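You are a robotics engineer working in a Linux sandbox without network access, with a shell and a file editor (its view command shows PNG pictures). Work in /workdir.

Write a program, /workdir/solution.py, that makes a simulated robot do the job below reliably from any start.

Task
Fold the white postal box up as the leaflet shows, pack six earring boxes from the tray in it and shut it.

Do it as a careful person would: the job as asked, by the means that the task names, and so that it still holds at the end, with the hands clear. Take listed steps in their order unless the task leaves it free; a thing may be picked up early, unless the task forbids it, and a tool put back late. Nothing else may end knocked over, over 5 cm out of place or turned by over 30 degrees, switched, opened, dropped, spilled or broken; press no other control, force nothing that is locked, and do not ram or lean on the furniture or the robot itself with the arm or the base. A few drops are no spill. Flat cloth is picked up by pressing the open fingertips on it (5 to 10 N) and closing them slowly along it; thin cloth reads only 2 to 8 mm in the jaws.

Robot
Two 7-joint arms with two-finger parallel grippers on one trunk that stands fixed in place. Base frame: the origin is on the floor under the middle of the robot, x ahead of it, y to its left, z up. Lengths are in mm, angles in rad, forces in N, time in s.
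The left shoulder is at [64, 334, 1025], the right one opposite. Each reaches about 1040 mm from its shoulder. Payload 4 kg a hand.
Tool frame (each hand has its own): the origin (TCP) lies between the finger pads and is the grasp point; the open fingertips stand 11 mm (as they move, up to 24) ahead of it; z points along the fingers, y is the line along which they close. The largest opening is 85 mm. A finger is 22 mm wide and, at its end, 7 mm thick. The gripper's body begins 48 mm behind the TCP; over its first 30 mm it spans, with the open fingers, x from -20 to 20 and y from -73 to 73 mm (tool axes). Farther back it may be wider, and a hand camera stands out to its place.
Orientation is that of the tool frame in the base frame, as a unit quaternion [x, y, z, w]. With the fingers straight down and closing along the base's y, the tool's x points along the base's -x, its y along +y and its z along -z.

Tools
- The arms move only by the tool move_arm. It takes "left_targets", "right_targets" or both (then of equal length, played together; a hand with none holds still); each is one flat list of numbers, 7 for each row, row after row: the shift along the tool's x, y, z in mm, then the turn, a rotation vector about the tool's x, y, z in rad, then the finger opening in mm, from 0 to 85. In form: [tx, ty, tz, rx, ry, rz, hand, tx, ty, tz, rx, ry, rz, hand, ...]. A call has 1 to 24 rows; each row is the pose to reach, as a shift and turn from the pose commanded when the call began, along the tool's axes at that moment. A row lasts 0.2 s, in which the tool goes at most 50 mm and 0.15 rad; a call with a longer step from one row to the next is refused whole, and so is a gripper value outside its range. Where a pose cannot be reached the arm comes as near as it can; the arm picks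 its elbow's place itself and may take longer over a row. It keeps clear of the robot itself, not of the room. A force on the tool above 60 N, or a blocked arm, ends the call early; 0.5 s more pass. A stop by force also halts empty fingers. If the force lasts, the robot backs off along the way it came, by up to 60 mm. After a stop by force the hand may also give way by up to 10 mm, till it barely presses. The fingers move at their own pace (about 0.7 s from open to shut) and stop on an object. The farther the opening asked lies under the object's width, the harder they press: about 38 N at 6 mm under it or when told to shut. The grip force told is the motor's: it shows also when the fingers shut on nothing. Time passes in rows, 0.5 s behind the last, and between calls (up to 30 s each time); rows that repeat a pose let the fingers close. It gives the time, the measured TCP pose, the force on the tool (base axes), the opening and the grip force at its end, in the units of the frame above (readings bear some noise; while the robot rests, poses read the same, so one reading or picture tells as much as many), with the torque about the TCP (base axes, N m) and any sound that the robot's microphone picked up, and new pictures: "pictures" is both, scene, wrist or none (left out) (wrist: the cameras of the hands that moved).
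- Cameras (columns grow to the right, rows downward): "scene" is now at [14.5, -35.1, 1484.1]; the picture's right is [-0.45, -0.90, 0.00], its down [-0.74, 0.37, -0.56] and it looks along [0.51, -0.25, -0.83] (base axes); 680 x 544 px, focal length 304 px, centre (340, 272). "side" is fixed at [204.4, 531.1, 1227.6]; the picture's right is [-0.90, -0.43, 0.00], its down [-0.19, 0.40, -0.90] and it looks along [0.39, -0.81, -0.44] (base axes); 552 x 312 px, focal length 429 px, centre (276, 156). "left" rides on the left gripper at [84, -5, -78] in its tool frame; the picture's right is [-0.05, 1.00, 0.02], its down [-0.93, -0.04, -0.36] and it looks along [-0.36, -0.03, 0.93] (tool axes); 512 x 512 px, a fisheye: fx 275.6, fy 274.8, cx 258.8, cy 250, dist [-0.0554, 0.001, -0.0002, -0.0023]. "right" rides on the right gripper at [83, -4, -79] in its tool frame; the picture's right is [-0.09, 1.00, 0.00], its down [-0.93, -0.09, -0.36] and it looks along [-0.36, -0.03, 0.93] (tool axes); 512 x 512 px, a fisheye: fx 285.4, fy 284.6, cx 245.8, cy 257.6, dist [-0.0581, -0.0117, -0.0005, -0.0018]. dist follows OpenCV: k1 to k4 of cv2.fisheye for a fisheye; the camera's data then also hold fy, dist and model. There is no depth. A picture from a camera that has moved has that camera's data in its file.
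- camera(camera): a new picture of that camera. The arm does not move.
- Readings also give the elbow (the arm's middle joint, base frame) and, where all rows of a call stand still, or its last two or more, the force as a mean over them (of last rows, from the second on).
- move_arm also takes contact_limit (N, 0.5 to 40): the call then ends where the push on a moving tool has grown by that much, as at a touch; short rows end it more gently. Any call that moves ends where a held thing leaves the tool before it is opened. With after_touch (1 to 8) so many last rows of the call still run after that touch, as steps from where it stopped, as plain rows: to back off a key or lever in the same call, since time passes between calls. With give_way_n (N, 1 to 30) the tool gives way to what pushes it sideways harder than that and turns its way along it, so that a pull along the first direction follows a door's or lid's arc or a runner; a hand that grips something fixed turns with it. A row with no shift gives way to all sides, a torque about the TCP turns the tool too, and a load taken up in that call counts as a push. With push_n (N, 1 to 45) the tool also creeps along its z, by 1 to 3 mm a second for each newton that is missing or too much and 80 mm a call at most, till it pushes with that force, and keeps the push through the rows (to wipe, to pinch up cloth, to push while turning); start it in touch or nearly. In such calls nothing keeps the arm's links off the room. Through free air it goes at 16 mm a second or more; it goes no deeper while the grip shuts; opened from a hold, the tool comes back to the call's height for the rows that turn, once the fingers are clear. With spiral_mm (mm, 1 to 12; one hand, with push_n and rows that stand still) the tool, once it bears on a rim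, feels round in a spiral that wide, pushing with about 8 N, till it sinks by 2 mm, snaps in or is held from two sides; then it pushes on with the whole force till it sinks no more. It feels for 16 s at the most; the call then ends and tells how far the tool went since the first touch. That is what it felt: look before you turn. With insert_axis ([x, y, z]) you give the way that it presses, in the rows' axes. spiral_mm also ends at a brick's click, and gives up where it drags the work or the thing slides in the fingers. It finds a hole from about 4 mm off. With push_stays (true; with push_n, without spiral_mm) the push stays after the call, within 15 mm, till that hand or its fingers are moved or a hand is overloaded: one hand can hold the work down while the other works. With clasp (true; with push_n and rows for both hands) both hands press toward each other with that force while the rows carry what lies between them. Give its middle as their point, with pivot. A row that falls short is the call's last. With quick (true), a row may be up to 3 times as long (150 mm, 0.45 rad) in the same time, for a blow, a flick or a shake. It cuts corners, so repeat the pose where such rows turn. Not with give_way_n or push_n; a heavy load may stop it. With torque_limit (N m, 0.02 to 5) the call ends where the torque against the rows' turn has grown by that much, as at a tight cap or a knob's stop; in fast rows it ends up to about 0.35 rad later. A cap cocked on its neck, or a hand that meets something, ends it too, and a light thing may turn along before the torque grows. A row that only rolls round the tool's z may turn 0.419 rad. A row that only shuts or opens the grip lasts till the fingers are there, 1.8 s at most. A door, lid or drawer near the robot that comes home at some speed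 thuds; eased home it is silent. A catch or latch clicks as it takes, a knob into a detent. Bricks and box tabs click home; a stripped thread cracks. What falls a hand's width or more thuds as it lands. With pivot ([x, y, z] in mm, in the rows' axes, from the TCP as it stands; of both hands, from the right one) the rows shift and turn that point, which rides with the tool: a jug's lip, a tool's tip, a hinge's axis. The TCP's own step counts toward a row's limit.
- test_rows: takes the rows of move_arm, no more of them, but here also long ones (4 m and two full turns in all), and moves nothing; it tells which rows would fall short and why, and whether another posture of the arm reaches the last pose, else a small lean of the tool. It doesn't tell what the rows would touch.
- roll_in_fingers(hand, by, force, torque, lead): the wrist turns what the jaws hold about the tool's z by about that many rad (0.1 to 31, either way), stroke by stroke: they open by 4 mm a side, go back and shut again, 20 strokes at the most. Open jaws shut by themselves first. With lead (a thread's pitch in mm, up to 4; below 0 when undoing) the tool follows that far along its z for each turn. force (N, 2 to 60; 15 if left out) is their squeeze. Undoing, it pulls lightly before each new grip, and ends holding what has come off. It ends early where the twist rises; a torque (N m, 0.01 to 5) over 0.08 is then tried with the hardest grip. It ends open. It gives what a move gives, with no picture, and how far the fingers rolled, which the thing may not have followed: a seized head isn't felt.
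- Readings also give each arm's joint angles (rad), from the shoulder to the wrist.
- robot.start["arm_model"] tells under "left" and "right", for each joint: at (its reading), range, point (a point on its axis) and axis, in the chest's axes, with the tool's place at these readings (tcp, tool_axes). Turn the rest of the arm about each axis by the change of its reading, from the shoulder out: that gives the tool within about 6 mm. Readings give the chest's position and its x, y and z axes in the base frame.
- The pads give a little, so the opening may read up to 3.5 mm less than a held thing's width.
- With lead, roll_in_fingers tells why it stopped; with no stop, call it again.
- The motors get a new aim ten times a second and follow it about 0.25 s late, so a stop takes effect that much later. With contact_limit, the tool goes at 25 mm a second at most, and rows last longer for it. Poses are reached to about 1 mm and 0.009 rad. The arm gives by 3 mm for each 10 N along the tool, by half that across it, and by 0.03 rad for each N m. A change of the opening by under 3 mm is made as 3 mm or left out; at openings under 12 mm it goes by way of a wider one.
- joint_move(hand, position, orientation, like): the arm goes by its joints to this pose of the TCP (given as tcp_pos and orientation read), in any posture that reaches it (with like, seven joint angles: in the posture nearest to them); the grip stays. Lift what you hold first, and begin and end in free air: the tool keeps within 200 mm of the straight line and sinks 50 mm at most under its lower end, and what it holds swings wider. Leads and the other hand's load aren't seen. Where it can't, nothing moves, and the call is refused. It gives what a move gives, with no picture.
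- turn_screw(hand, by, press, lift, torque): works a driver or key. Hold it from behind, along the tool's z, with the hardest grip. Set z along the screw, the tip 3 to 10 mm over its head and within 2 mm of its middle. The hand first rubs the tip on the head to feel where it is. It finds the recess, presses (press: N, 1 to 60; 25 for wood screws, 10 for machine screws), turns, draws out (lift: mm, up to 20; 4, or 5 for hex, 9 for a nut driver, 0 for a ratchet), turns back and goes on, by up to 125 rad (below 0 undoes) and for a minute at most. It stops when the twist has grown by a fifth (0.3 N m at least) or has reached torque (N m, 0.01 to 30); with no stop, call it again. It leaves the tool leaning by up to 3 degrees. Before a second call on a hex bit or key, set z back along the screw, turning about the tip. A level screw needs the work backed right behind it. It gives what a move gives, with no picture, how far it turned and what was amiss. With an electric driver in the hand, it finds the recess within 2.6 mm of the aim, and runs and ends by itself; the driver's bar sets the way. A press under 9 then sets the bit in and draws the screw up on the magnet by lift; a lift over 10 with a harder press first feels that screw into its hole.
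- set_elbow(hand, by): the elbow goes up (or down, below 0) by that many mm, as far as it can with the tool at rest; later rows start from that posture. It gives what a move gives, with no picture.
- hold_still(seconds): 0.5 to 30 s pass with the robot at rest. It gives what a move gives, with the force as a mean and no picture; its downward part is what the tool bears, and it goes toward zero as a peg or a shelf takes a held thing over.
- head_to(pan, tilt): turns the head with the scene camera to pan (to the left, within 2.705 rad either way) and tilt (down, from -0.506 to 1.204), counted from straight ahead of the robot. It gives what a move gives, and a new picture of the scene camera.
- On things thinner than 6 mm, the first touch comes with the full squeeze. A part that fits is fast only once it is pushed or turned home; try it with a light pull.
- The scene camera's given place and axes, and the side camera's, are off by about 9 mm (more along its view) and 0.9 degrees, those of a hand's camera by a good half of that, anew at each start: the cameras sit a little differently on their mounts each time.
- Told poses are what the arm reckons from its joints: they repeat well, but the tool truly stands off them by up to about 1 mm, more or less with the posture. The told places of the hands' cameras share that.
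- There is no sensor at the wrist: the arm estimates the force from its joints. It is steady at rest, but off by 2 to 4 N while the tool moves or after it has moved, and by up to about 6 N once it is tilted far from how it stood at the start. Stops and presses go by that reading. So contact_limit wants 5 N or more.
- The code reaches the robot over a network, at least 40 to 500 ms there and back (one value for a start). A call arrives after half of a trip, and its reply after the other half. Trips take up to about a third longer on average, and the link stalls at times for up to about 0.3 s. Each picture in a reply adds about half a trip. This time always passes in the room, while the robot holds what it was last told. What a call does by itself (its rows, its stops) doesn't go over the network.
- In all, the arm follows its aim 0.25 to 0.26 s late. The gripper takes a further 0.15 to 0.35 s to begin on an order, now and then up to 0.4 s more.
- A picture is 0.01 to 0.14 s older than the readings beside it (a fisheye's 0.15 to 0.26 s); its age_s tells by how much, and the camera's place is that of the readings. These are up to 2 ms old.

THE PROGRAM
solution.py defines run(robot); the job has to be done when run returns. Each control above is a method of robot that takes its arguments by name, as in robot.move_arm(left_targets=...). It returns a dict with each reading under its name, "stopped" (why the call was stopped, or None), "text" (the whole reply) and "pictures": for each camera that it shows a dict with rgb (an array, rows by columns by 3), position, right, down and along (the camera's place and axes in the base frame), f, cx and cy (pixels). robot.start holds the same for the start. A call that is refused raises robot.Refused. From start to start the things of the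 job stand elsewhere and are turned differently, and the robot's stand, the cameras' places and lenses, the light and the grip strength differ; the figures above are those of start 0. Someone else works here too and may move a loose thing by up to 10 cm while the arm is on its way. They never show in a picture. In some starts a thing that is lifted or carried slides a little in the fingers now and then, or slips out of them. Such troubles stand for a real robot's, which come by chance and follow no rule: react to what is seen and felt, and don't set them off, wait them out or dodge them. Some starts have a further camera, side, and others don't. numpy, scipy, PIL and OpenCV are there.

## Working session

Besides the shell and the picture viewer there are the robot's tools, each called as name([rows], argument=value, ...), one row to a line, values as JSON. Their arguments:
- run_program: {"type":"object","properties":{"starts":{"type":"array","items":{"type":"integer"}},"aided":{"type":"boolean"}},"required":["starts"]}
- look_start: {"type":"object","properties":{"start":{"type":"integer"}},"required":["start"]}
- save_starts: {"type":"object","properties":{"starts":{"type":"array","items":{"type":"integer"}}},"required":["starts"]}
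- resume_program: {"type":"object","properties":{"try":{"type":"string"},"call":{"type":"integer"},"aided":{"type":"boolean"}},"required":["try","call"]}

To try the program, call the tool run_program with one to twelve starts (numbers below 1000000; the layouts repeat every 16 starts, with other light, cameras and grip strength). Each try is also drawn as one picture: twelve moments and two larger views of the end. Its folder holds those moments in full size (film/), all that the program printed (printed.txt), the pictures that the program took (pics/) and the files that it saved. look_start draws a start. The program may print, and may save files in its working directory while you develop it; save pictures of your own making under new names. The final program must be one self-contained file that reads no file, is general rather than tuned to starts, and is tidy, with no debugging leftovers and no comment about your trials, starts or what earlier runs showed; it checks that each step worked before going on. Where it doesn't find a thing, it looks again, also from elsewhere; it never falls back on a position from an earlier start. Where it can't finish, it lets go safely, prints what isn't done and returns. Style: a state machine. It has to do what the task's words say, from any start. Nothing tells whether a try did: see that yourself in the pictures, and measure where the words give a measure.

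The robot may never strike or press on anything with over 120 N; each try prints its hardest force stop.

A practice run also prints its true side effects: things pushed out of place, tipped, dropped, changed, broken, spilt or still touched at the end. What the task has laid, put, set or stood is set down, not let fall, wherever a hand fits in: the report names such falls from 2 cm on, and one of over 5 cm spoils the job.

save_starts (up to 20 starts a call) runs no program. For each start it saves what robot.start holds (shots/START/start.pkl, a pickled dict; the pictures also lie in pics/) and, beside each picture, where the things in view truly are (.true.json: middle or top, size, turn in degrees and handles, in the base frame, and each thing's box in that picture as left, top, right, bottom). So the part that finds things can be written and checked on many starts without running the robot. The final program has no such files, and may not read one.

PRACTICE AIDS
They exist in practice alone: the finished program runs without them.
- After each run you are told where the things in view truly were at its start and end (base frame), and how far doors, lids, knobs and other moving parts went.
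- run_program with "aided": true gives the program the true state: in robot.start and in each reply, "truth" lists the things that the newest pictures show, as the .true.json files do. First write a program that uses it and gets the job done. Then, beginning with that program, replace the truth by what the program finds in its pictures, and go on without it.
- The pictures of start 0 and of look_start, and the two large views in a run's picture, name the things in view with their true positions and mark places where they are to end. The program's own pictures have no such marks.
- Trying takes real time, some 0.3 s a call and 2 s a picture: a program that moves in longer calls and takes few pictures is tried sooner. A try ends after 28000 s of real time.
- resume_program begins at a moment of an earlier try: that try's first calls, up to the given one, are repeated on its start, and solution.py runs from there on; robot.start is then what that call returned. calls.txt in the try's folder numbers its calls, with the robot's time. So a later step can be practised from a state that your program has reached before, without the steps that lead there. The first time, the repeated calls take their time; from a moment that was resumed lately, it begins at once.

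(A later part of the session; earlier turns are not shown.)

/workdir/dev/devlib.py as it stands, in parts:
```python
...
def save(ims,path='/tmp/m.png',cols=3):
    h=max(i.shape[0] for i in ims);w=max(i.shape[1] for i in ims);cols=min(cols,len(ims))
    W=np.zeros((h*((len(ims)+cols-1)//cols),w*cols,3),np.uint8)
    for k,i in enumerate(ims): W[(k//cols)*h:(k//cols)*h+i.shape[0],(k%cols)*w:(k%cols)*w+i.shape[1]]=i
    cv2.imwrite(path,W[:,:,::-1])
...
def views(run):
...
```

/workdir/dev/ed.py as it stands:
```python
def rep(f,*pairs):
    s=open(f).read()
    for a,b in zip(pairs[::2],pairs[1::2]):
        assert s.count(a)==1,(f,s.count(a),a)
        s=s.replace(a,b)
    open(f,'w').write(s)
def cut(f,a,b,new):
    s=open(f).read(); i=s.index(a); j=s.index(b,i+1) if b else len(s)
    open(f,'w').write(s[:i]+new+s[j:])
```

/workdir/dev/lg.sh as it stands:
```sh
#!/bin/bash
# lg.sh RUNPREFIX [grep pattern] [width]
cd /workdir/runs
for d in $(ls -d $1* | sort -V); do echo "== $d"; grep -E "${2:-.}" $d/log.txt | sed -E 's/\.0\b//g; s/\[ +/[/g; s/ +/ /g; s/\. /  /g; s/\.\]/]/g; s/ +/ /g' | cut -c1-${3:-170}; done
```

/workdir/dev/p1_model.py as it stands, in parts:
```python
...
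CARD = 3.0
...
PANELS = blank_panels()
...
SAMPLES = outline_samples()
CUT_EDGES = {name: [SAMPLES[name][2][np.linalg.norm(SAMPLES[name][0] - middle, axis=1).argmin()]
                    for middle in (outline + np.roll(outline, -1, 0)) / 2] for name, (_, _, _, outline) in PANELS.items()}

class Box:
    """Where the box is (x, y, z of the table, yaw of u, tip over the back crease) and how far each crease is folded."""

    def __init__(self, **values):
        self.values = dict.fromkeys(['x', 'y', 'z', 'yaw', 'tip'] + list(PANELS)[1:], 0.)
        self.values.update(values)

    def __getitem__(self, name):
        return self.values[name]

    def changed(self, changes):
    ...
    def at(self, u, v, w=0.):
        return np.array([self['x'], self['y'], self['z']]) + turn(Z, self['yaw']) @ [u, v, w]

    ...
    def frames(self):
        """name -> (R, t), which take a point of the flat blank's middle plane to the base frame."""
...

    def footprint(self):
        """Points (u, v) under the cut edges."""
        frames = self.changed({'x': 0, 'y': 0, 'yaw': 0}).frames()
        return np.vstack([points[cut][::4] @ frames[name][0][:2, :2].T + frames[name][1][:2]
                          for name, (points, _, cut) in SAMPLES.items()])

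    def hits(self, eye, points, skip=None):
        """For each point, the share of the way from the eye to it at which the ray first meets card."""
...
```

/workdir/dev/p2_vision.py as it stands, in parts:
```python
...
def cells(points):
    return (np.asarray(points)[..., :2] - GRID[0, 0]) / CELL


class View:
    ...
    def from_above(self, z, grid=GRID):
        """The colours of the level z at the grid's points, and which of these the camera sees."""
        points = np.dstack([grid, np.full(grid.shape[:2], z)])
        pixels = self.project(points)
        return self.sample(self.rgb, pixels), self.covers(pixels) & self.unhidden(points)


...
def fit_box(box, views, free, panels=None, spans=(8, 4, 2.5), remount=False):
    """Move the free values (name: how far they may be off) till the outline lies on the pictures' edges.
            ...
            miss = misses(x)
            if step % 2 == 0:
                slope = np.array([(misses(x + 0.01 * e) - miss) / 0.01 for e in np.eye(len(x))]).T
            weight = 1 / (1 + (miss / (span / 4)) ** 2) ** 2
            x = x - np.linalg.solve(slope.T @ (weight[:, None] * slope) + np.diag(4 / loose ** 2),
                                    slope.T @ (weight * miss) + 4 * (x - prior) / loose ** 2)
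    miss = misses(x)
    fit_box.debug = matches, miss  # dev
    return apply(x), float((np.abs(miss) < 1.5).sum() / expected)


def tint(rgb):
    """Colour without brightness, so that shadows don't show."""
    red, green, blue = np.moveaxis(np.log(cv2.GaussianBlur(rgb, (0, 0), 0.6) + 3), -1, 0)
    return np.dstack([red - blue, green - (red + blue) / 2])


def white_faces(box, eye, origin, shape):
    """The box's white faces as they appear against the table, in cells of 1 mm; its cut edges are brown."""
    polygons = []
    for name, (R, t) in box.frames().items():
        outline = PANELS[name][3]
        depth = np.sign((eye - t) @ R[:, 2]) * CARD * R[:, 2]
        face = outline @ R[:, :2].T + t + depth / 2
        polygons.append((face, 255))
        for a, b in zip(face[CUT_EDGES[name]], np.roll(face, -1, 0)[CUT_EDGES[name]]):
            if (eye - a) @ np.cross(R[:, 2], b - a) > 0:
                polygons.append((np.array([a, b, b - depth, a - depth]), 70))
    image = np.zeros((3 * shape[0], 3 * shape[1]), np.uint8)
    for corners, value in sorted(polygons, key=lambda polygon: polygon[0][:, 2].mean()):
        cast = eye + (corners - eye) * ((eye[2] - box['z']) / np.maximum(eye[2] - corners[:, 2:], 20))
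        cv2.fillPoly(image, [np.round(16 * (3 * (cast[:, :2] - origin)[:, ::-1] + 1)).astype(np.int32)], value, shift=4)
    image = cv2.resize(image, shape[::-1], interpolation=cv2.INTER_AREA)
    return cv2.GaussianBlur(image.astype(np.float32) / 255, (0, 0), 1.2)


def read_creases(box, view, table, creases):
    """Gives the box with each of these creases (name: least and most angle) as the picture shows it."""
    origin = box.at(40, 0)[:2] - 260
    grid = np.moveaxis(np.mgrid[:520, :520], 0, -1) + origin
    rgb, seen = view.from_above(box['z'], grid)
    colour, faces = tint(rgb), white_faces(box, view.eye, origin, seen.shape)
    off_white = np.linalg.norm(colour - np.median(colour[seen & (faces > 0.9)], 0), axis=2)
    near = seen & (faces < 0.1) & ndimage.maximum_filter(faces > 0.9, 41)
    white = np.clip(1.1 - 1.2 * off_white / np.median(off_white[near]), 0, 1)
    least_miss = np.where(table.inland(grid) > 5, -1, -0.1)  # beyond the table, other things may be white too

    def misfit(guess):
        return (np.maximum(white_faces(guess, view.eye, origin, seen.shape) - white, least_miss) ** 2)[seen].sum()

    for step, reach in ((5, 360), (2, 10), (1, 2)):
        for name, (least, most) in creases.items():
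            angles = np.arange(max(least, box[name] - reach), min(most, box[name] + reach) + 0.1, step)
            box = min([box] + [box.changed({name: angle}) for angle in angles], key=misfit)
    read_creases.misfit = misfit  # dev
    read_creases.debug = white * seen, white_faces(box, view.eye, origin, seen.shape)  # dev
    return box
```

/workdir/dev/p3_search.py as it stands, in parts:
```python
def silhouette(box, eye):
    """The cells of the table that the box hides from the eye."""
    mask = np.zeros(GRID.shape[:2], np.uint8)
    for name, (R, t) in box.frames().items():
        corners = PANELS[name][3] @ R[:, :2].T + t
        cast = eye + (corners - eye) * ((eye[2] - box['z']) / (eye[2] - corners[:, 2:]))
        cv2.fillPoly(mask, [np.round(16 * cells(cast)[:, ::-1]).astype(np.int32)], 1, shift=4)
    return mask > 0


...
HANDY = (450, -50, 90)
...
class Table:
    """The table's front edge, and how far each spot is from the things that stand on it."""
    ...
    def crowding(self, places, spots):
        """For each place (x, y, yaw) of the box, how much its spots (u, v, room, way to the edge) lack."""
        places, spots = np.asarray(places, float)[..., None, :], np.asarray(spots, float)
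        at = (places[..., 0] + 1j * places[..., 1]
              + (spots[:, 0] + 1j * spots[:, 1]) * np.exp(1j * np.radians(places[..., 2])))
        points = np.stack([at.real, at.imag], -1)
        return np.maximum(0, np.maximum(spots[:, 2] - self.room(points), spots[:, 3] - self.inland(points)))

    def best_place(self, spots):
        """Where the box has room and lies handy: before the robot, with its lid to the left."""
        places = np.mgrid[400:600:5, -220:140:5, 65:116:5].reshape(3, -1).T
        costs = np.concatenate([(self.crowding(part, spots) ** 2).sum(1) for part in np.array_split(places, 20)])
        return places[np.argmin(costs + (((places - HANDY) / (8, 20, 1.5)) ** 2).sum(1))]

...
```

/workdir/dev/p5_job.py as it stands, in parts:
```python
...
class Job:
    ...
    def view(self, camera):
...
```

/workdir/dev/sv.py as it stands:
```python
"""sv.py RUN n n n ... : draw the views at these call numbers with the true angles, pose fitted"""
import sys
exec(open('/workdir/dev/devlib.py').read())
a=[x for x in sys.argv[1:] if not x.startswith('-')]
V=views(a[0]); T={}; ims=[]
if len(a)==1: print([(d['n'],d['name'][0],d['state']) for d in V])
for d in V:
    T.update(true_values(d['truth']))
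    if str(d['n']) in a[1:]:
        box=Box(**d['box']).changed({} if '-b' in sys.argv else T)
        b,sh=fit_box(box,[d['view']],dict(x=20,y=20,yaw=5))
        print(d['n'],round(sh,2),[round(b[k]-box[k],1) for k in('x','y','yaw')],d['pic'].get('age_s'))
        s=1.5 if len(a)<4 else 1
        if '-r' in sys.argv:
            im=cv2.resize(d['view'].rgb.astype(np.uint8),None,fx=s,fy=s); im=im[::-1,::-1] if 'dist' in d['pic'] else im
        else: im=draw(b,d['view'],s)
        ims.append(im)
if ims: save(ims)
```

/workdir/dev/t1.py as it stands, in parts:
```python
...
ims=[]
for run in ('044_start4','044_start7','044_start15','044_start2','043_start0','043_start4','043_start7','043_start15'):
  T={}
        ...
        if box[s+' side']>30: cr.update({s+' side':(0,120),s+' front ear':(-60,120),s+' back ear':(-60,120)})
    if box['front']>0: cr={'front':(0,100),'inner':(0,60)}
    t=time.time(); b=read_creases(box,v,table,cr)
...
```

run_program(starts=[2,4,7,14], aided=true)

```text
start 2: the program ran to its end; ended at 443 s after 193 calls; force stops 0; side effects: none; picture: runs/045_start2/film.png
truly, at the start (base frame, mm): white postal box middle [430.0, -87.0, 735.0], turned -81.0 degrees; earring box middle [473.0, -246.0, 745.0], turned 84.0 degrees; white postal box inside top [432.0, -87.0, 736.0], turned -81.0 degrees; earring box middle [468.0, -315.0, 745.0], turned 70.0 degrees; earring box middle [388.0, -338.0, 745.0], turned -76.0 degrees; earring box middle [535.0, -316.0, 745.0], turned -29.0 degrees; earring box middle [538.0, -250.0, 745.0], turned -132.0 degrees; earring box middle [403.0, -260.0, 745.0], turned 129.0 degrees; white postal box left side middle [413.0, 22.0, 735.0], turned to 0.0 degrees (shut 90.0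, open 0.0); white postal box left front ear middle [326.0, 7.0, 735.0], turned to -0.0 degrees (shut 90.0, open 0.0); white postal box front wall middle [344.0, -101.0, 735.0], turned to 0.0 degrees (shut 90.0, open 0.0); white postal box wall top middle [322.0, -105.0, 735.0], turned to -0.0 degrees (shut 90.0, open 0.0); white postal box left back ear middle [499.0, 35.0, 734.0], turned to 0.0 degrees (shut 90.0, open 0.0); white postal box inner wall middle [301.0, -108.0, 735.0], turned to -0.0 degrees (shut 90.0, open 0.0); white postal box back wall middle [517.0, -73.0, 734.0], turned to -0.0 degrees (shut 90.0, open 0.0); tray middle [469.0, -292.0, 738.0], turned -85.0 degrees
truly, at the end (base frame, mm): white postal box middle [452.0, -33.0, 735.0], turned -1.0 degrees; earring box middle [473.0, -246.0, 745.0], turned 84.0 degrees; white postal box inside top [452.0, -31.0, 736.0], turned -1.0 degrees; earring box middle [468.0, -315.0, 745.0], turned 70.0 degrees; earring box middle [388.0, -339.0, 745.0], turned -76.0 degrees; earring box middle [535.0, -316.0, 745.0], turned -29.0 degrees; earring box middle [538.0, -250.0, 745.0], turned -132.0 degrees; earring box middle [403.0, -260.0, 745.0], turned 130.0 degrees; white postal box wall top middle [450.0, -99.0, 772.0], turned to 89.4 degrees (shut 90.0, open 0.0); white postal box inner wall middle [450.0, -95.0, 753.0], turned to 89.5 degrees (shut 90.0, open 0.0); white postal box left side middle [361.0, -30.0, 753.0], turned to 92.0 degrees (shut 90.0, open 0.0); white postal box front wall middle [450.0, -102.0, 753.0], turned to 89.2 degrees (shut 90.0, open 0.0); white postal box left front ear middle [382.0, -97.0, 752.0], turned to 89.5 degrees (shut 90.0, open 0.0); white postal box right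 front ear middle [519.0, -100.0, 753.0], turned to 89.4 degrees (shut 90.0, open 0.0); white postal box left back ear middle [350.0, 52.0, 753.0], turned to -39.3 degrees (shut 90.0, open 0.0); white postal box right side middle [544.0, -35.0, 753.0], turned to 88.9 degrees (shut 90.0, open 0.0)
truly, parts that move: white postal box left side turns from 90 (shut) to 0 (open) degrees: 0 at the start, 0 to 157.8 on the way, 92 at the end; white postal box left front ear turns from 90 (shut) to 0 (open) degrees: -0 at the start, -70.4 to 166.7 on the way, 89.5 at the end; white postal box front wall turns from 90 (shut) to 0 (open) degrees: 0 at the start, 0 to 91.6 on the way, 89.2 at the end; white postal box wall top turns from 90 (shut) to 0 (open) degrees: -0 at the start, -0 to 97.5 on the way, 89.4 at the end; white postal box left back ear turns from 90 (shut) to 0 (open) degrees: 0 at the start, -70.3 to 0 on the way, -39.3 at the end; white postal box inner wall turns from 90 (shut) to 0 (open) degrees: -0 at the start, -0 to 108.8 on the way, 89.5 at the end; white postal box back wall turns from 90 (shut) to 0 (open) degrees: -0 at the start, -0.2 to 0.1 on the way, -0.2 at the end; white postal box right front ear turns from 90 (shut) to 0 (open) degrees: -0 at the start, -28.1 to 159.4 on the way, 89.4 at the end

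start 4: the program ran to its end; ended at 474 s after 195 calls; force stops 0; side effects: none; picture: runs/045_start4/film.png
truly, at the start (base frame, mm): white postal box middle [459.0, -122.0, 732.0], turned 128.0 degrees; earring box middle [534.0, -319.0, 742.0], turned -163.0 degrees; white postal box inside top [458.0, -123.0, 733.0], turned 128.0 degrees; earring box middle [407.0, -383.0, 742.0], turned -134.0 degrees; earring box middle [482.0, -428.0, 742.0], turned 63.0 degrees; earring box middle [543.0, -392.0, 742.0], turned 170.0 degrees; earring box middle [420.0, -447.0, 742.0], turned 91.0 degrees; earring box middle [472.0, -351.0, 742.0], turned -38.0 degrees; white postal box right side middle [391.0, -36.0, 732.0], turned to 0.0 degrees (shut 90.0, open 0.0); white postal box right back ear middle [323.0, -90.0, 732.0], turned to 0.0 degrees (shut 90.0, open 0.0); white postal box right front ear middle [460.0, 19.0, 732.0], turned to 0.0 degrees (shut 90.0, open 0.0); tray middle [476.0, -389.0, 736.0], turned -71.0 degrees; white postal box back wall middle [391.0, -177.0, 732.0], turned to -0.0 degrees (shut 90.0, open 0.0); white postal box front wall middle [528.0, -68.0, 732.0], turned to -0.0 degrees (shut 90.0, open 0.0); white postal box right lid wing middle [262.0, -151.0, 732.0], turned to 0.0 degrees (shut 90.0, open 0.0); white postal box wall top middle [545.0, -54.0, 732.0], turned to -0.0 degrees (shut 90.0, open 0.0)
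truly, at the end (base frame, mm): white postal box middle [447.0, -100.0, 732.0], turned 0.0 degrees; earring box middle [534.0, -319.0, 742.0], turned -163.0 degrees; white postal box inside top [447.0, -99.0, 733.0], turned 0.0 degrees; earring box middle [407.0, -383.0, 742.0], turned -134.0 degrees; earring box middle [482.0, -428.0, 742.0], turned 63.0 degrees; earring box middle [543.0, -392.0, 742.0], turned 170.0 degrees; earring box middle [420.0, -447.0, 742.0], turned 91.0 degrees; earring box middle [472.0, -351.0, 742.0], turned -38.0 degrees; white postal box wall top middle [447.0, -166.0, 769.0], turned to 93.4 degrees (shut 90.0, open 0.0); white postal box left front ear middle [379.0, -166.0, 749.0], turned to 89.5 degrees (shut 90.0, open 0.0); white postal box left side middle [356.0, -100.0, 750.0], turned to 92.0 degrees (shut 90.0, open 0.0); white postal box inner wall middle [447.0, -163.0, 750.0], turned to 85.5 degrees (shut 90.0, open 0.0); white postal box front wall middle [447.0, -170.0, 750.0], turned to 89.2 degrees (shut 90.0, open 0.0); white postal box left back ear middle [344.0, -17.0, 751.0], turned to -36.6 degrees (shut 90.0, open 0.0); white postal box right front ear middle [515.0, -167.0, 749.0], turned to 89.5 degrees (shut 90.0, open 0.0); white postal box right side middle [538.0, -101.0, 750.0], turned to 92.0 degrees (shut 90.0, open 0.0)
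truly, parts that move: white postal box right side turns from 90 (shut) to 0 (open) degrees: 0 at the start, 0 to 157.5 on the way, 92 at the end; white postal box right back ear turns from 90 (shut) to 0 (open) degrees: 0 at the start, -69.6 to 0 on the way, -38.9 at the end; white postal box right front ear turns from 90 (shut) to 0 (open) degrees: 0 at the start, -69.6 to 162.7 on the way, 89.5 at the end; white postal box back wall turns from 90 (shut) to 0 (open) degrees: -0 at the start, -0.3 to -0 on the way, -0.2 at the end; white postal box front wall turns from 90 (shut) to 0 (open) degrees: -0 at the start, -0 to 91.4 on the way, 89.2 at the end; white postal box right lid wing turns from 90 (shut) to 0 (open) degrees: 0 at the start, 0 to 0 on the way, 0 at the end; white postal box wall top turns from 90 (shut) to 0 (open) degrees: -0 at the start, -0 to 98.2 on the way, 93.4 at the end; white postal box left lid wing turns from 90 (shut) to 0 (open) degrees: 0 at the start, 0 to 0.1 on the way, 0.1 at the end

start 7: the program ran to its end; ended at 374 s after 171 calls; force stops 0; side effects: none; picture: runs/045_start7/film.png
truly, at the start (base frame, mm): white postal box middle [608.0, -100.0, 734.0], turned 5.0 degrees; earring box middle [533.0, -395.0, 744.0], turned 91.0 degrees; white postal box inside top [607.0, -99.0, 735.0], turned 5.0 degrees; earring box middle [530.0, -317.0, 744.0], turned -156.0 degrees; earring box middle [598.0, -316.0, 744.0], turned -173.0 degrees; earring box middle [590.0, -392.0, 744.0], turned 79.0 degrees; earring box middle [684.0, -392.0, 744.0], turned 172.0 degrees; earring box middle [656.0, -300.0, 744.0], turned 166.0 degrees; white postal box left back ear middle [491.0, -23.0, 734.0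], turned to 0.0 degrees (shut 90.0, open 0.0); white postal box left side middle [498.0, -110.0, 734.0], turned to 0.0 degrees (shut 90.0, open 0.0); white postal box left lid wing middle [492.0, 63.0, 734.0], turned to 0.0 degrees (shut 90.0, open 0.0); white postal box left front ear middle [506.0, -198.0, 734.0], turned to 0.0 degrees (shut 90.0, open 0.0); white postal box back wall middle [600.0, -13.0, 734.0], turned to -0.0 degrees (shut 90.0, open 0.0); white postal box lid middle [593.0, 69.0, 734.0], turned to -0.0 degrees (shut 90.0, open 0.0); tray middle [604.0, -344.0, 738.0], turned 90.0 degrees; spray bottle trigger middle [210.0, -706.0, 978.0], turned to -0.0 degrees (shut 0.0, open 20.0)
truly, at the end (base frame, mm): white postal box middle [535.0, -45.0, 734.0], turned -1.0 degrees; earring box middle [533.0, -395.0, 744.0], turned 91.0 degrees; white postal box inside top [535.0, -43.0, 735.0], turned -1.0 degrees; earring box middle [530.0, -317.0, 744.0], turned -156.0 degrees; earring box middle [598.0, -316.0, 744.0], turned -173.0 degrees; earring box middle [590.0, -392.0, 744.0], turned 79.0 degrees; earring box middle [684.0, -392.0, 744.0], turned 172.0 degrees; earring box middle [656.0, -300.0, 744.0], turned 166.0 degrees; white postal box back wall middle [536.0, 43.0, 734.0], turned to -0.0 degrees (shut 90.0, open 0.0); white postal box right back ear middle [633.0, 40.0, 752.0], turned to -12.7 degrees (shut 90.0, open 0.0); white postal box left back ear middle [433.0, 39.0, 753.0], turned to -37.8 degrees (shut 90.0, open 0.0); white postal box left side middle [444.0, -44.0, 753.0], turned to 92.5 degrees (shut 90.0, open 0.0); white postal box right side middle [627.0, -46.0, 753.0], turned to 86.8 degrees (shut 90.0, open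 0.0); white postal box lid middle [538.0, 125.0, 734.0], turned to 0.1 degrees (shut 90.0, open 0.0); white postal box left front ear middle [466.0, -107.0, 751.0], turned to 97.5 degrees (shut 90.0, open 0.0); white postal box right front ear middle [604.0, -110.0, 754.0], turned to 94.9 degrees (shut 90.0, open 0.0)
truly, parts that move: white postal box left back ear turns from 90 (shut) to 0 (open) degrees: 0 at the start, -68.7 to 0 on the way, -37.8 at the end; white postal box left side turns from 90 (shut) to 0 (open) degrees: 0 at the start, 0 to 157.3 on the way, 92.5 at the end; white postal box left lid wing turns from 90 (shut) to 0 (open) degrees: 0 at the start, 0 to 0 on the way, 0 at the end; white postal box left front ear turns from 90 (shut) to 0 (open) degrees: 0 at the start, -68.7 to 163.1 on the way, 97.5 at the end; white postal box back wall turns from 90 (shut) to 0 (open) degrees: -0 at the start, -0.3 to -0 on the way, -0 at the end; white postal box lid turns from 90 (shut) to 0 (open) degrees: -0 at the start, -0 to 0.1 on the way, 0.1 at the end; spray bottle trigger turns from 0 (shut) to 20 (open) degrees: -0 at the start, -0 to -0 on the way, -0 at the end; white postal box lid flap turns from 90 (shut) to 0 (open) degrees: 0 at the start, 0 to 0 on the way, -0 at the end

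start 14: the program ran to its end; ended at 412 s after 197 calls; force stops 0; side effects: none; picture: runs/045_start14/film.png
truly, at the start (base frame, mm): white postal box middle [431.0, 70.0, 749.0], turned -57.0 degrees; earring box middle [553.0, -133.0, 759.0], turned -147.0 degrees; white postal box inside top [432.0, 71.0, 750.0], turned -57.0 degrees; earring box middle [458.0, -270.0, 759.0], turned 30.0 degrees; earring box middle [585.0, -209.0, 759.0], turned 160.0 degrees; earring box middle [518.0, -235.0, 759.0], turned -124.0 degrees; earring box middle [494.0, -180.0, 759.0], turned -149.0 degrees; earring box middle [435.0, -201.0, 759.0], turned 177.0 degrees; white postal box back wall middle [505.0, 117.0, 749.0], turned to -0.0 degrees (shut 90.0, open 0.0); white postal box left side middle [371.0, 162.0, 749.0], turned to 0.0 degrees (shut 90.0, open 0.0); white postal box left back ear middle [445.0, 209.0, 749.0], turned to 0.0 degrees (shut 90.0, open 0.0); white postal box front wall middle [357.0, 22.0, 749.0], turned to -0.0 degrees (shut 90.0, open 0.0); white postal box right side middle [490.0, -23.0, 749.0], turned to 0.0 degrees (shut 90.0, open 0.0); white postal box right back ear middle [563.0, 24.0, 749.0], turned to 0.0 degrees (shut 90.0, open 0.0); white postal box lid middle [574.0, 162.0, 749.0], turned to -0.0 degrees (shut 90.0, open 0.0); white postal box wall top middle [339.0, 11.0, 749.0], turned to -0.0 degrees (shut 90.0, open 0.0)
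truly, at the end (base frame, mm): white postal box middle [438.0, 56.0, 749.0], turned 0.0 degrees; earring box middle [553.0, -133.0, 759.0], turned -147.0 degrees; white postal box inside top [438.0, 58.0, 750.0], turned 0.0 degrees; earring box middle [458.0, -270.0, 759.0], turned 30.0 degrees; earring box middle [585.0, -209.0, 759.0], turned 160.0 degrees; earring box middle [518.0, -235.0, 759.0], turned -124.0 degrees; earring box middle [494.0, -180.0, 759.0], turned -149.0 degrees; earring box middle [435.0, -201.0, 759.0], turned 177.0 degrees; white postal box left front ear middle [370.0, -10.0, 766.0], turned to 89.5 degrees (shut 90.0, open 0.0); white postal box left side middle [347.0, 56.0, 767.0], turned to 92.0 degrees (shut 90.0, open 0.0); white postal box wall top middle [438.0, -10.0, 786.0], turned to 86.0 degrees (shut 90.0, open 0.0); white postal box inner wall middle [438.0, -6.0, 768.0], turned to 92.8 degrees (shut 90.0, open 0.0); white postal box front wall middle [438.0, -13.0, 767.0], turned to 89.2 degrees (shut 90.0, open 0.0); white postal box left back ear middle [333.0, 138.0, 768.0], turned to -39.8 degrees (shut 90.0, open 0.0); white postal box right front ear middle [507.0, -9.0, 768.0], turned to 89.4 degrees (shut 90.0, open 0.0); hand wheel middle [480.0, 372.0, 805.0], turned 97.0 degrees
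truly, parts that move: white postal box back wall turns from 90 (shut) to 0 (open) degrees: -0 at the start, -0.2 to -0 on the way, -0.1 at the end; white postal box left side turns from 90 (shut) to 0 (open) degrees: 0 at the start, 0 to 158 on the way, 92 at the end; white postal box left back ear turns from 90 (shut) to 0 (open) degrees: 0 at the start, -71 to 0 on the way, -39.8 at the end; white postal box front wall turns from 90 (shut) to 0 (open) degrees: -0 at the start, -0 to 91.5 on the way, 89.2 at the end; white postal box right side turns from 90 (shut) to 0 (open) degrees: 0 at the start, 0 to 146.5 on the way, 88.6 at the end; white postal box right back ear turns from 90 (shut) to 0 (open) degrees: 0 at the start, -28.9 to 0 on the way, -13.3 at the end; white postal box lid turns from 90 (shut) to 0 (open) degrees: -0 at the start, -0 to 0.1 on the way, 0.1 at the end; white postal box wall top turns from 90 (shut) to 0 (open) degrees: -0 at the start, -0 to 90.5 on the way, 86 at the end
```

```bash
cd /workdir/dev && ./lg.sh 045 'inspect|FAIL|rolled|locked|note|front ' 200
```

```text
== 045_start2
#63 t=141 inspect share=0.77 angles={ls=95 lfe=-39 lbe=-41} ERR 0.3,0.2,-0.1
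#79 t=176 inspect share=0.81 angles={ls=91} ERR 1,1,0
#106 t=237 inspect share=0.71 angles={rs=86 rfe=-14 rbe=-13} ERR 0.7,2.4,0.7
#139 t=322 inspect share=0.63 angles={ls=94 rs=97 lfe=101 rfe=98} ERR -1,2.8,-0.2
#139 t=322 STATE name=raise_front ERR 0.3,-0.6,-0.3
#159 t=364 front | r [-152.2 -0.8 46.8] e=[0.7 -0.6 0.8] f=[-0.2 0.4 1.5] g=39.6 || {x=451 inner=1.40 top=1.40 front=39.4}
#165 t=376 inspect share=0.55 angles={front=42 inner=0.00} ERR -0.5,0.4,-0.3
#165 t=376 STATE name=roll_front ERR -0.3,-0.6,-0.6
#181 t=422 rolled | r [-68.5 -0.3 3.8] e=[0.2 -2.5 0.8] f=[-1.8 -3.9 2.9] g=9.2 || {x=452 y=-33 inner=108.8 front=90 top=71.5 lfe=89.5 rfe=89.5}
#182 t=424 STATE name=lock_front ERR -2.4,3.1,-0.9 || {inner=103.4 top=75.2}
 #188 note: ['heard: click, click']
#188 t=435 locked clicks=2 | r [-61.6 -0.2 38.2] e=[0.2 2.3 9.2] f=[-6.1 -0.1 22.8] g=0 || {top=89 inner=89.9 rfe=90.9}
#193 t=442 inspect share=0.64 angles={front=90 top=80 inner=15} ERR -2.4,3.1,-0.9 || {rfe=89.4 rs=88.9}
== 045_start4
#63 t=147 inspect share=0.85 angles={rs=93.4 rfe=-39 rbe=-39} ERR -0.6,-0.4,0.7
#80 t=184 inspect share=0.85 angles={rs=89} ERR 1,2,0
#108 t=257 inspect share=0.86 angles={ls=94.4 lfe=-38 lbe=-36} ERR -1.3,-0,0.3
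#141 t=346 inspect share=0.79 angles={ls=94.4 rs=90 lfe=96 rfe=98} ERR 0,2.3,0.1
#141 t=346 STATE name=raise_front ERR -0.9,-0.1,-0.1
#159 t=388 front | r [-151.3 0.4 46 ] e=[-0.4 0.3 0 ] f=[0.2 0.5 -1.2] g=40 || {inner=1.40 top=1.40 front=40}
#165 t=401 inspect share=0.74 angles={front=40 inner=1.00} ERR -0.9,0.5,0
#165 t=401 STATE name=roll_front ERR -1.3,0.1,-0.2
 #181 note: ['stopped in row 19 (right hand): the held thing left the tool; the commanded pose is now the measured one']
#184 t=452 rolled | r [-67.4 -0.3 3.8] e=[0.3 -1.4 0.8] f=[1.2 -1.4 3 ] g=9.2 || {y=-100 inner=108.7 front=89.9 top=71.5 lfe=89.5 rfe=89.5}
#185 t=455 STATE name=lock_front ERR -1.4,1.3,-0.4 || {inner=102.8 top=75.8}
 #190 note: ['heard: click, click']
#190 t=465 locked clicks=2 | r [-62.8 0 39.1] e=[-0 1.2 10.1] f=[-4.9 -1.1 21.8] g=0 || {top=93.3 inner=85.6}
#195 t=473 inspect share=0.78 angles={front=89 top=84 inner=20} ERR -1.4,1.3,-0.4
== 045_start7
#65 t=140 inspect share=0.76 angles={ls=97 lfe=-39 lbe=-37} ERR -0.5,-1.1,-0.4
#81 t=173 inspect share=0.75 angles={ls=109} ERR 1,0,0 || {x=534 z=732}
#107 t=229 inspect share=0.78 angles={rs=87 rfe=-12 rbe=-12} ERR 0.9,3.2,1
#142 t=313 inspect share=0.75 angles={ls=107 rs=95 lfe=98 rfe=94} ERR 0.7,3.2,0.2
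#142 t=313 STATE name=raise_front ERR 0.9,1.1,-0
#160 t=351 front | r [-151.4 0.4 45.7] e=[-0.4 0.2 -0.3] f=[-1.2 0.7 -0.2] g=39.7 || {inner=1.40 top=1.40 front=39.8 rs=86.8}
#166 t=362 inspect share=0.63 angles={front=38 inner=0.00} ERR 0.3,0.6,-0.1
#166 t=362 STATE name=roll_front ERR 0.3,1.1,-0.1
FAIL <run_path>.Trouble: the box has moved [('roll_front', 1032), ('hold', 809), ('reach', 802), ('confirm', 750)]
== 045_start14
#63 t=130 inspect share=0.85 angles={ls=95 lfe=-40 lbe=-41} ERR -0.1,-0.2,-0.4
#79 t=158 inspect share=0.86 angles={ls=90} ERR -1,1,0
#107 t=218 inspect share=0.88 angles={rs=86 rfe=-13 rbe=-14} ERR 0.9,-0.7,-0.8
#140 t=296 inspect share=0.81 angles={ls=93 rs=96 lfe=98 rfe=95} ERR -0.8,1.7,0.2
#140 t=296 STATE name=raise_front ERR 0.1,-0.2,0.2
#160 t=334 front | r [-150.8 -0.1 46.5] e=[0.1 0.8 0.5] f=[0.7 0.6 -1.1] g=40.3 || {inner=1.40 top=1.40 front=39.9 rs=87.2}
#166 t=343 inspect share=0.73 angles={front=41 inner=0.00} ERR -0.2,0,0.1
#166 t=343 STATE name=roll_front ERR -0.8,-0.3,0.1
 #182 note: ['stopped in row 13 (right hand): the held thing left the tool; the commanded pose is now the measured one']
 #183 note: ['stopped in row 24 (right hand): the held thing left the tool; the commanded pose is now the measured one']
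#185 t=396 rolled | r [-67.2 0.3 3.6] e=[-0.3 -1.2 0.6] f=[-1.3 -1.3 0.5] g=9.1 || {x=438 y=56 inner=108.9 front=89.9 top=71.2 lfe=89.5 rfe=89.5}
#186 t=397 STATE name=lock_front ERR -2.1,1.7,-0.3 || {inner=104.7 top=73.8}
 #192 note: ['heard: click, click']
#192 t=406 locked clicks=2 | r [-62.7 0.7 39.8] e=[-0.7 1.3 10.8] f=[-4.3 -3.1 19.3] g=0 || {top=85.1 inner=93.7 lfe=90.7 rfe=91.1 rs=88.5}
#197 t=412 inspect share=0.70 angles={front=90 top=2 inner=87} ERR -2.1,1.7,-0.3 || {lfe=89.5 top=86 inner=92.8 rfe=89.4}
```

```bash
cd /workdir/dev && ./lg.sh 045 'confirm' 60 | awk '{printf "%s %s %s %s %s | ", $1,$4,$5,$7,""} /==/{print ""}'; python sv.py 045_start7 | tail -c 200; python sv.py 045_start7 170 146
```

```text
==     | 
#41 share=0.68 moved=0.66 -0.1,0.3,0.1  | #49 share=0.89 moved=0.50 0.3,0.9,0.3  | #70 share=0.83 moved=0.66 1,-0,0  | #83 share=0.69 moved=0.17 1.3,0.7,-0.3  | #92 share=0.87 moved=0.92 0.2,1.8,-0.2  | #111 share=0.76 moved=1.56 -0.8,-0.5,0.1  | #144 share=0.64 moved=1.96 0.3,-0.6,-0.3  | #153 share=0.75 moved=1.70 1.5,1.9,0.1  | #170 share=0.59 moved=2 -0.3,-0.6,-0.6  | ==     | 
#41 share=0.87 moved=0.07 0.2,-0.5,0.5  | #49 share=0.93 moved=0.13 -0.7,-0.5,0.5  | #70 share=0.73 moved=0.91 -0.3,-0.6,0.5  | #84 share=0.79 moved=0.16 0.5,0.2,0.6  | #94 share=0.89 moved=0.64 0.4,0.3,0.6  | #112 share=0.63 moved=1.29 -0.9,-0.6,0.2  | #146 share=0.55 moved=0.53 -0.9,-0.1,-0.1  | #154 share=0.78 moved=1.69 -2,1.4,-0.2  | #170 share=0.58 moved=0.17 -1.3,0.1,-0.2  | ==     | 
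#41 share=0.65 moved=0.66 -0.2,0.5,-0.3  | #51 share=0.86 moved=1.23 0.1,1.1,-0.3  | #72 share=0.70 moved=1.46 0.6,-0.5,-0.5  | #85 share=0.58 moved=1.41 0.5,-0.6,-0  | #94 share=0.89 moved=1.90 1.4,0.5,-0.2  | #112 share=0.49 moved=0.86 0.9,1.1,0.2  | #147 share=0.47 moved=0.63 0.9,1.1,-0  | #155 share=0.77 moved=0.57 0.2,2.6,-0.4  | #171 share=0.23 moved=1.18 0.3,1.1,-0.1  | FAIL box has [('roll_front',  | ==     | 
#41 share=0.84 moved=0.47 -0.4,0.1,-0.4  | #49 share=0.90 moved=0.39 0,0.2,-0.4  | #70 share=0.82 moved=0.46 0.3,0.3,-0.5  | #84 share=0.75 moved=0.61 -0.9,0.7,-0  | #93 share=0.88 moved=0.36 -0.7,0.1,-0.2  | #111 share=0.79 moved=0.68 -0.4,0.9,-0.6  | #145 share=0.62 moved=1.23 0.1,-0.2,0.2  | #154 share=0.77 moved=0.73 1.3,0.9,0.4  | #171 share=0.53 moved=0.31 -0.8,-0.3,0.1  | 107, 'r', 'fold_second_side'), (112, 'l', 'fold_front_ears'), (142, 'r', 'fold_front_ears'), (147, 'l', 'raise_front'), (155, 'r', 'raise_front'), (166, 'r', 'raise_front'), (171, 'l', 'roll_front')]
```

View /tmp/m.png

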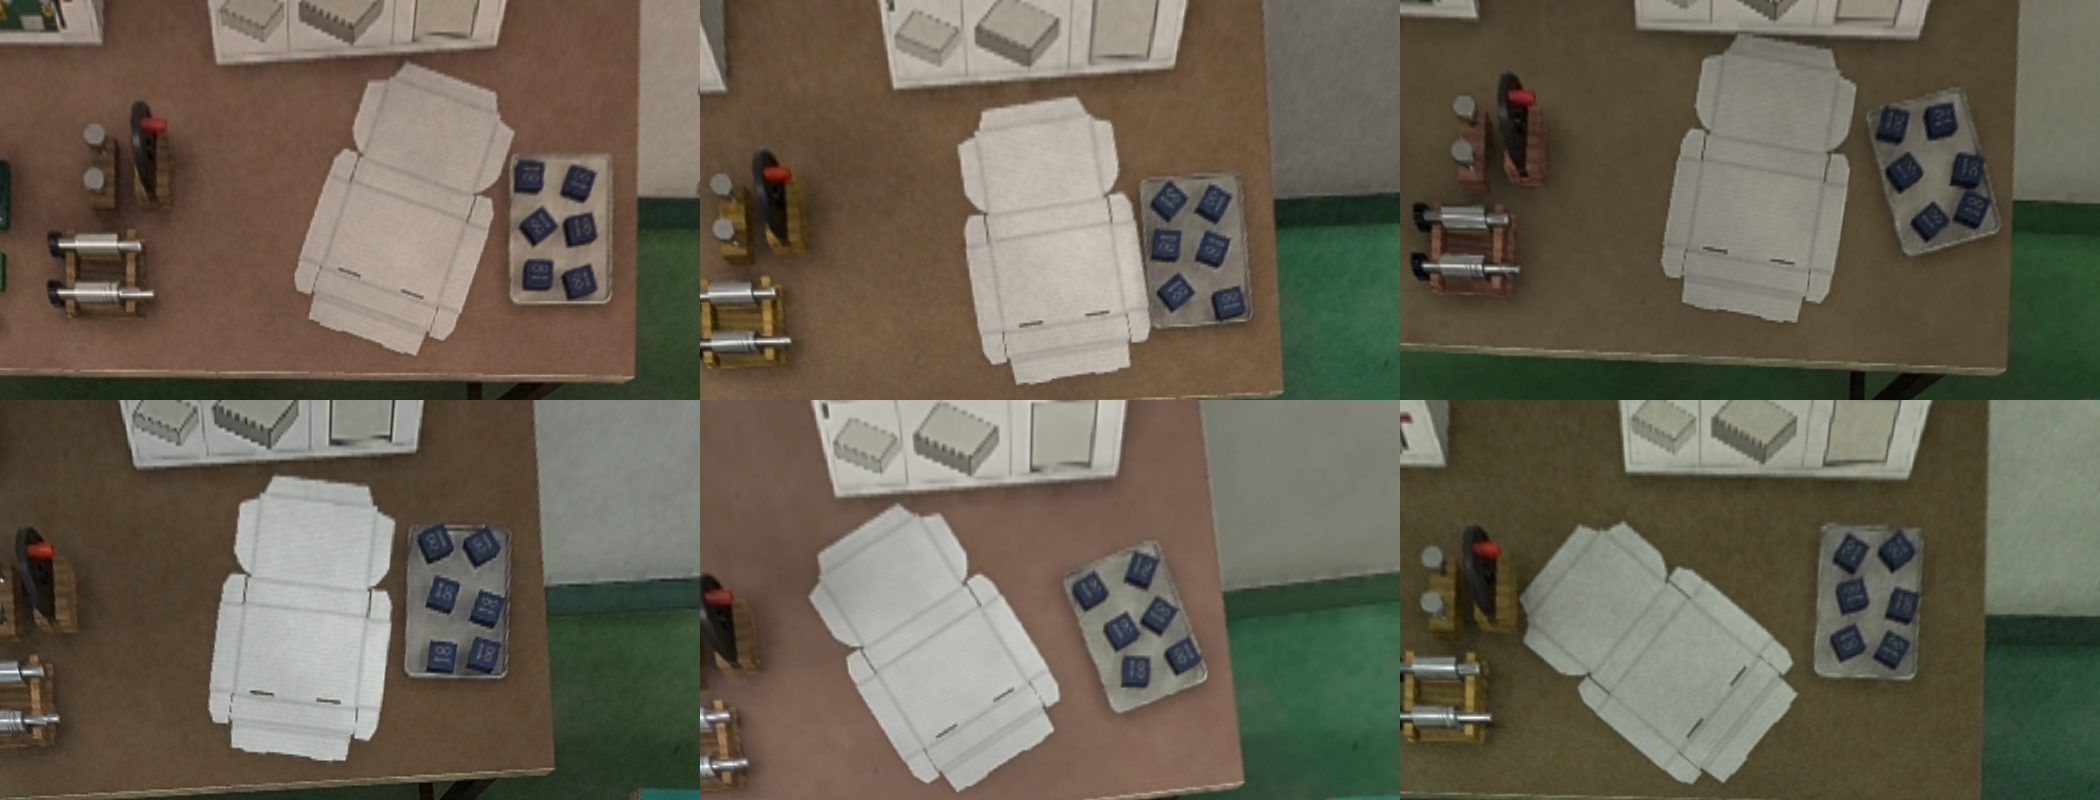

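```bash
cd /workdir/dev && rm /tmp/m.png; python sv.py 045_start7 171 147 -b
```

```text
147 0.47 [np.float64(0.3), np.float64(0.6), np.float64(-0.4)] 0.209
171 0.24 [np.float64(2.1), np.float64(-0.3), np.float64(0.7)] 0.18
```

View /tmp/m.png

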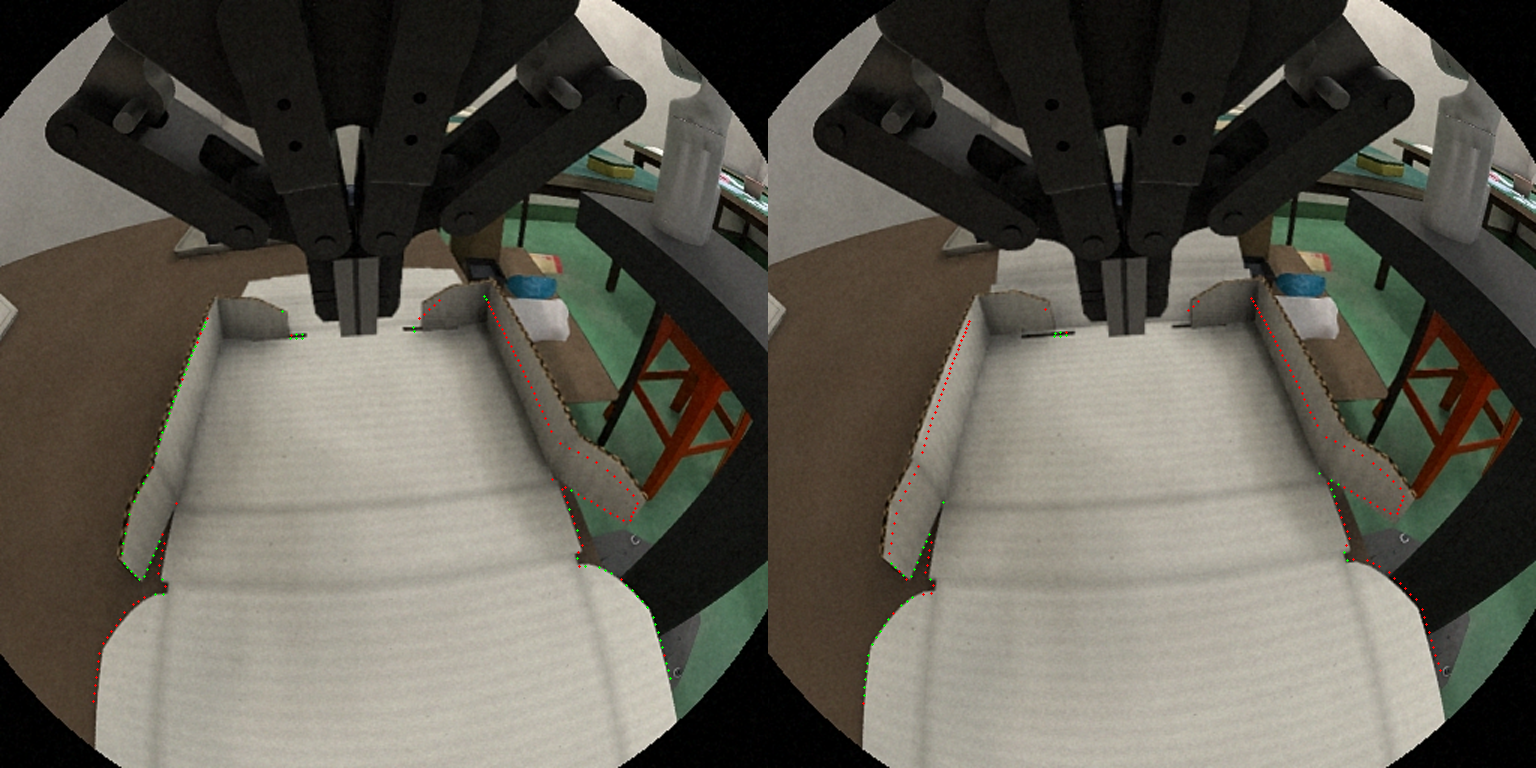

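```bash
cd /workdir/dev && python - <<'EOF'
from ed import *
# ---- model: pieces of cut edge
cut('p1_model.py','CUT_EDGES = ','\n\nclass Box','')
rep('p1_model.py','''    def footprint(self):''','''    def height(self):
        return max((PANELS[name][3] @ R[2, :2] + t[2]).max() for name, (R, t) in self.frames().items()) - self['z']

    def footprint(self):''')
cut('p2_vision.py','def white_faces','def read_creases','''def cast(points, eye, z):
    """Where the points appear on the level z."""
    return (eye + (points - eye) * ((eye[2] - z) / np.maximum(eye[2] - points[..., 2:], 20)))[..., :2]


def square(middle, reach, cell=1):
    return np.moveaxis(np.mgrid[-reach:reach:cell, -reach:reach:cell], 0, -1) + middle[:2]


def paint(grid, polygons):
    """A slightly blurred picture of these polygons (corners, value from 0 to 1) on a grid of 1 mm."""
    image = np.zeros(3 * np.array(grid.shape[:2]), np.uint8)
    for corners, value in polygons:
        cv2.fillPoly(image, [np.round(48 * (corners - grid[0, 0])[:, ::-1] + 16).astype(np.int32)], 255 * value, shift=4)
    image = cv2.resize(image, grid.shape[1::-1], interpolation=cv2.INTER_AREA)
    return cv2.GaussianBlur(image.astype(np.float32) / 255, (0, 0), 1.2)


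def white_faces(box, eye, grid):
    """The box's white faces as they appear against the table; its cut edges are brown."""
    faces, edges = [], []
    for name, (R, t) in box.frames().items():
        up = np.sign((eye - t) @ R[:, 2]) * CARD / 2 * R[:, 2]
        faces.append(PANELS[name][3] @ R[:, :2].T + t + up)
        points, normals, cut = SAMPLES[name]
        P, N = points[cut] @ R[:, :2].T + t, normals[cut] @ R[:, :2].T
        along = 2.5 * np.cross(N, R[:, 2])
        pieces = np.stack([along + up, along - up, -along - up, -along + up], 1) + (P + 0.05 * N)[:, None]
        edges.append(pieces[((eye - P) * N).sum(1) > 0])
    edges = np.vstack(edges)
    edges = edges[box.hits(eye, edges.mean(1)) > 0.995]
    return paint(grid, [(cast(face, eye, box['z']), 1) for face in faces] + [(e, 0.3) for e in cast(edges, eye, box['z'])])


''')
cut('p2_vision.py',"    origin = box.at(40, 0)","    off_white =","""    grid = square(box.at(60, 0), 280)
    rgb, seen = view.from_above(box['z'], grid)
    colour, faces = tint(rgb), white_faces(box, view.eye, grid)
""")
rep('p2_vision.py',"white_faces(guess, view.eye, origin, seen.shape)","white_faces(guess, view.eye, grid)","white_faces(box, view.eye, origin, seen.shape)  # dev","white_faces(box, view.eye, grid)  # dev",
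"> 5, -1, -0.1)","> 5, -1, -0.3)","(np.abs(miss) < 1.5)","(np.abs(miss) < 0.6 * span)")
rep('p3_search.py',"""        corners = PANELS[name][3] @ R[:, :2].T + t
        cast = eye + (corners - eye) * ((eye[2] - box['z']) / (eye[2] - corners[:, 2:]))
        cv2.fillPoly(mask, [np.round(16 * cells(cast)""","""        corners = cast(PANELS[name][3] @ R[:, :2].T + t, eye, box['z'])
        cv2.fillPoly(mask, [np.round(16 * cells(corners)""")
cut('p3_search.py','    def best_place','    def way','''    def cost(self, places, spots):
        """Low where the box has room and lies handy: before the robot, with its lid to the left."""
        return (self.crowding(places, spots) ** 2).sum(-1) + ((np.subtract(places, HANDY) / (8, 20, 1.5)) ** 2).sum(-1)

    def best_place(self, spots):
        places = np.mgrid[400:600:5, -260:140:5, 65:116:5].reshape(3, -1).T
        return places[np.argmin(np.concatenate([self.cost(part, spots) for part in np.array_split(places, 20)]))]

''')
rep('t1.py',"('044_start4','044_start7','044_start15','044_start2','043_start0','043_start4','043_start7','043_start15')","('044_start15','045_start2','045_start4','045_start7','045_start14')","if box['front']>0: cr={'front':(0,100),'inner':(0,60)}","if box['front']>0: cr={'front':(0,100),'top':(0,100),'inner':(0,100)}")
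EOF
python t1.py
```

```text
044_start15 63 1.6s rs=91/92 rfe=-31/-0 rbe=-34/0
044_start15 78 1.7s rs=90/90 rfe=-31/-32 rbe=-32/-32
044_start15 106 3.0s ls=95/94 lfe=-39/-39 lbe=-39/-39 rs=90/90 rfe=-31/-32 rbe=-32/-32
044_start15 139 2.9s ls=94/92 lfe=99/97 lbe=-37/-39 rs=90/92 rfe=99/97 rbe=-31/-32
     [246, 125, 35, 75, 199, 319, 335, 197, 99, 100, 91, 85, 83, 79, 76, 68, 1, 54, 64]
     [57, 52, 51, 123, 295, 408, 404, 263, 137, 119, 115, 110, 106, 102, 98, 91, 1, 80, 95]
045_start2 63 1.7s ls=95/94 lfe=-39/-39 lbe=-42/0
045_start2 79 1.6s ls=91/90 lfe=-40/-39 lbe=-39/-39
045_start2 106 2.8s ls=93/90 lfe=-40/-39 lbe=-38/-39 rs=86/87 rfe=-14/0 rbe=-13/-13
045_start2 139 2.9s ls=93/92 lfe=101/99 lbe=-40/-39 rs=97/95 rfe=97/95 rbe=5/-13
     [164, 289, 419, 535, 620, 660, 574, 383, 240, 218, 200, 192, 184, 174, 165, 152, 6, 95, 108]
     [244, 207, 164, 129, 114, 131, 122, 154, 150, 148, 146, 143, 141, 138, 134, 105, 22, 110, 132]
045_start2 165 1.4s f=42/39 t=0/1 i=0/1
045_start2 193 1.5s f=91/89 t=51/89 i=46/90
045_start4 63 1.8s rs=94/94 rfe=-39/-39 rbe=-38/-39
045_start4 80 1.7s rs=89/90 rfe=-40/-39 rbe=-39/-39
045_start4 108 3.0s ls=94/93 lfe=-39/-37 lbe=-35/-37 rs=89/90 rfe=-39/-39 rbe=-39/-39
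045_start4 141 3.3s ls=95/92 lfe=96/96 lbe=-36/-37 rs=90/92 rfe=98/96 rbe=-39/-39
     [73, 160, 245, 337, 399, 457, 455, 313, 186, 163, 147, 134, 125, 117, 108, 77, 30, 87, 93]
     [78, 71, 118, 182, 235, 240, 138, 38, 95, 101, 105, 109, 108, 109, 109, 89, 14, 90, 104]
045_start4 165 1.4s f=41/40 t=0/1 i=0/1
045_start4 195 1.6s f=90/89 t=66/93 i=60/86
045_start7 65 1.8s ls=97/93 lfe=-38/-38 lbe=-37/-38
045_start7 81 1.7s ls=93/90 lfe=-38/-38 lbe=-36/-38
045_start7 107 3.0s ls=92/90 lfe=-37/-38 lbe=-38/-38 rs=87/87 rfe=-12/0 rbe=-13/-13
045_start7 142 3.2s ls=94/92 lfe=97/98 lbe=-38/-38 rs=96/95 rfe=94/95 rbe=-12/-13
     [137, 223, 325, 431, 526, 574, 461, 283, 198, 185, 179, 176, 177, 175, 171, 128, 50, 154, 154]
     [256, 213, 161, 136, 155, 175, 130, 177, 179, 178, 175, 173, 170, 162, 143, 48, 93, 154, 170]
045_start7 166 1.5s f=35/40 t=3/1 i=1/1
045_start14 63 1.8s ls=95/94 lfe=-40/-40 lbe=-42/-40
045_start14 79 1.6s ls=91/90 lfe=-40/-40 lbe=-41/-40
045_start14 107 2.9s ls=92/90 lfe=-39/-40 lbe=-41/-40 rs=87/87 rfe=-13/0 rbe=-14/0
045_start14 140 2.9s ls=93/92 lfe=98/98 lbe=-40/-40 rs=96/87 rfe=95/95 rbe=-14/-13
     [136, 202, 267, 330, 386, 408, 325, 166, 173, 172, 170, 167, 165, 161, 154, 123, 24, 129, 141]
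     [137, 205, 279, 343, 406, 442, 372, 197, 180, 172, 167, 161, 158, 152, 143, 86, 64, 138, 149]
045_start14 166 1.5s f=41/40 t=0/1 i=0/1
045_start14 197 1.5s f=90/89 t=3/86 i=84/93
```

```bash
cd /workdir/dev && cat > t2.py <<'EOF'
exec(open('/workdir/dev/devlib.py').read())
V=views('045_start4')
d=[d for d in V if d['name']=='scene'][-1]; table=Table(d['view'],Box(**d['box']))
d=V[-1]; v=d['view']; box,_=fit_box(Box(**d['box']),[v],dict(x=20,y=20,yaw=5))
read_creases(box,v,table,{})
g=square(box.at(60,0),280)
ims=[v.from_above(box['z'],g)[0].astype(np.uint8)]+[np.dstack([i*255]*3).astype(np.uint8) for i in read_creases.debug]
save([cv2.resize(i[140:420,100:340],None,fx=2,fy=2) for i in ims])
EOF
python t2.py
```

```text
(no output)
```

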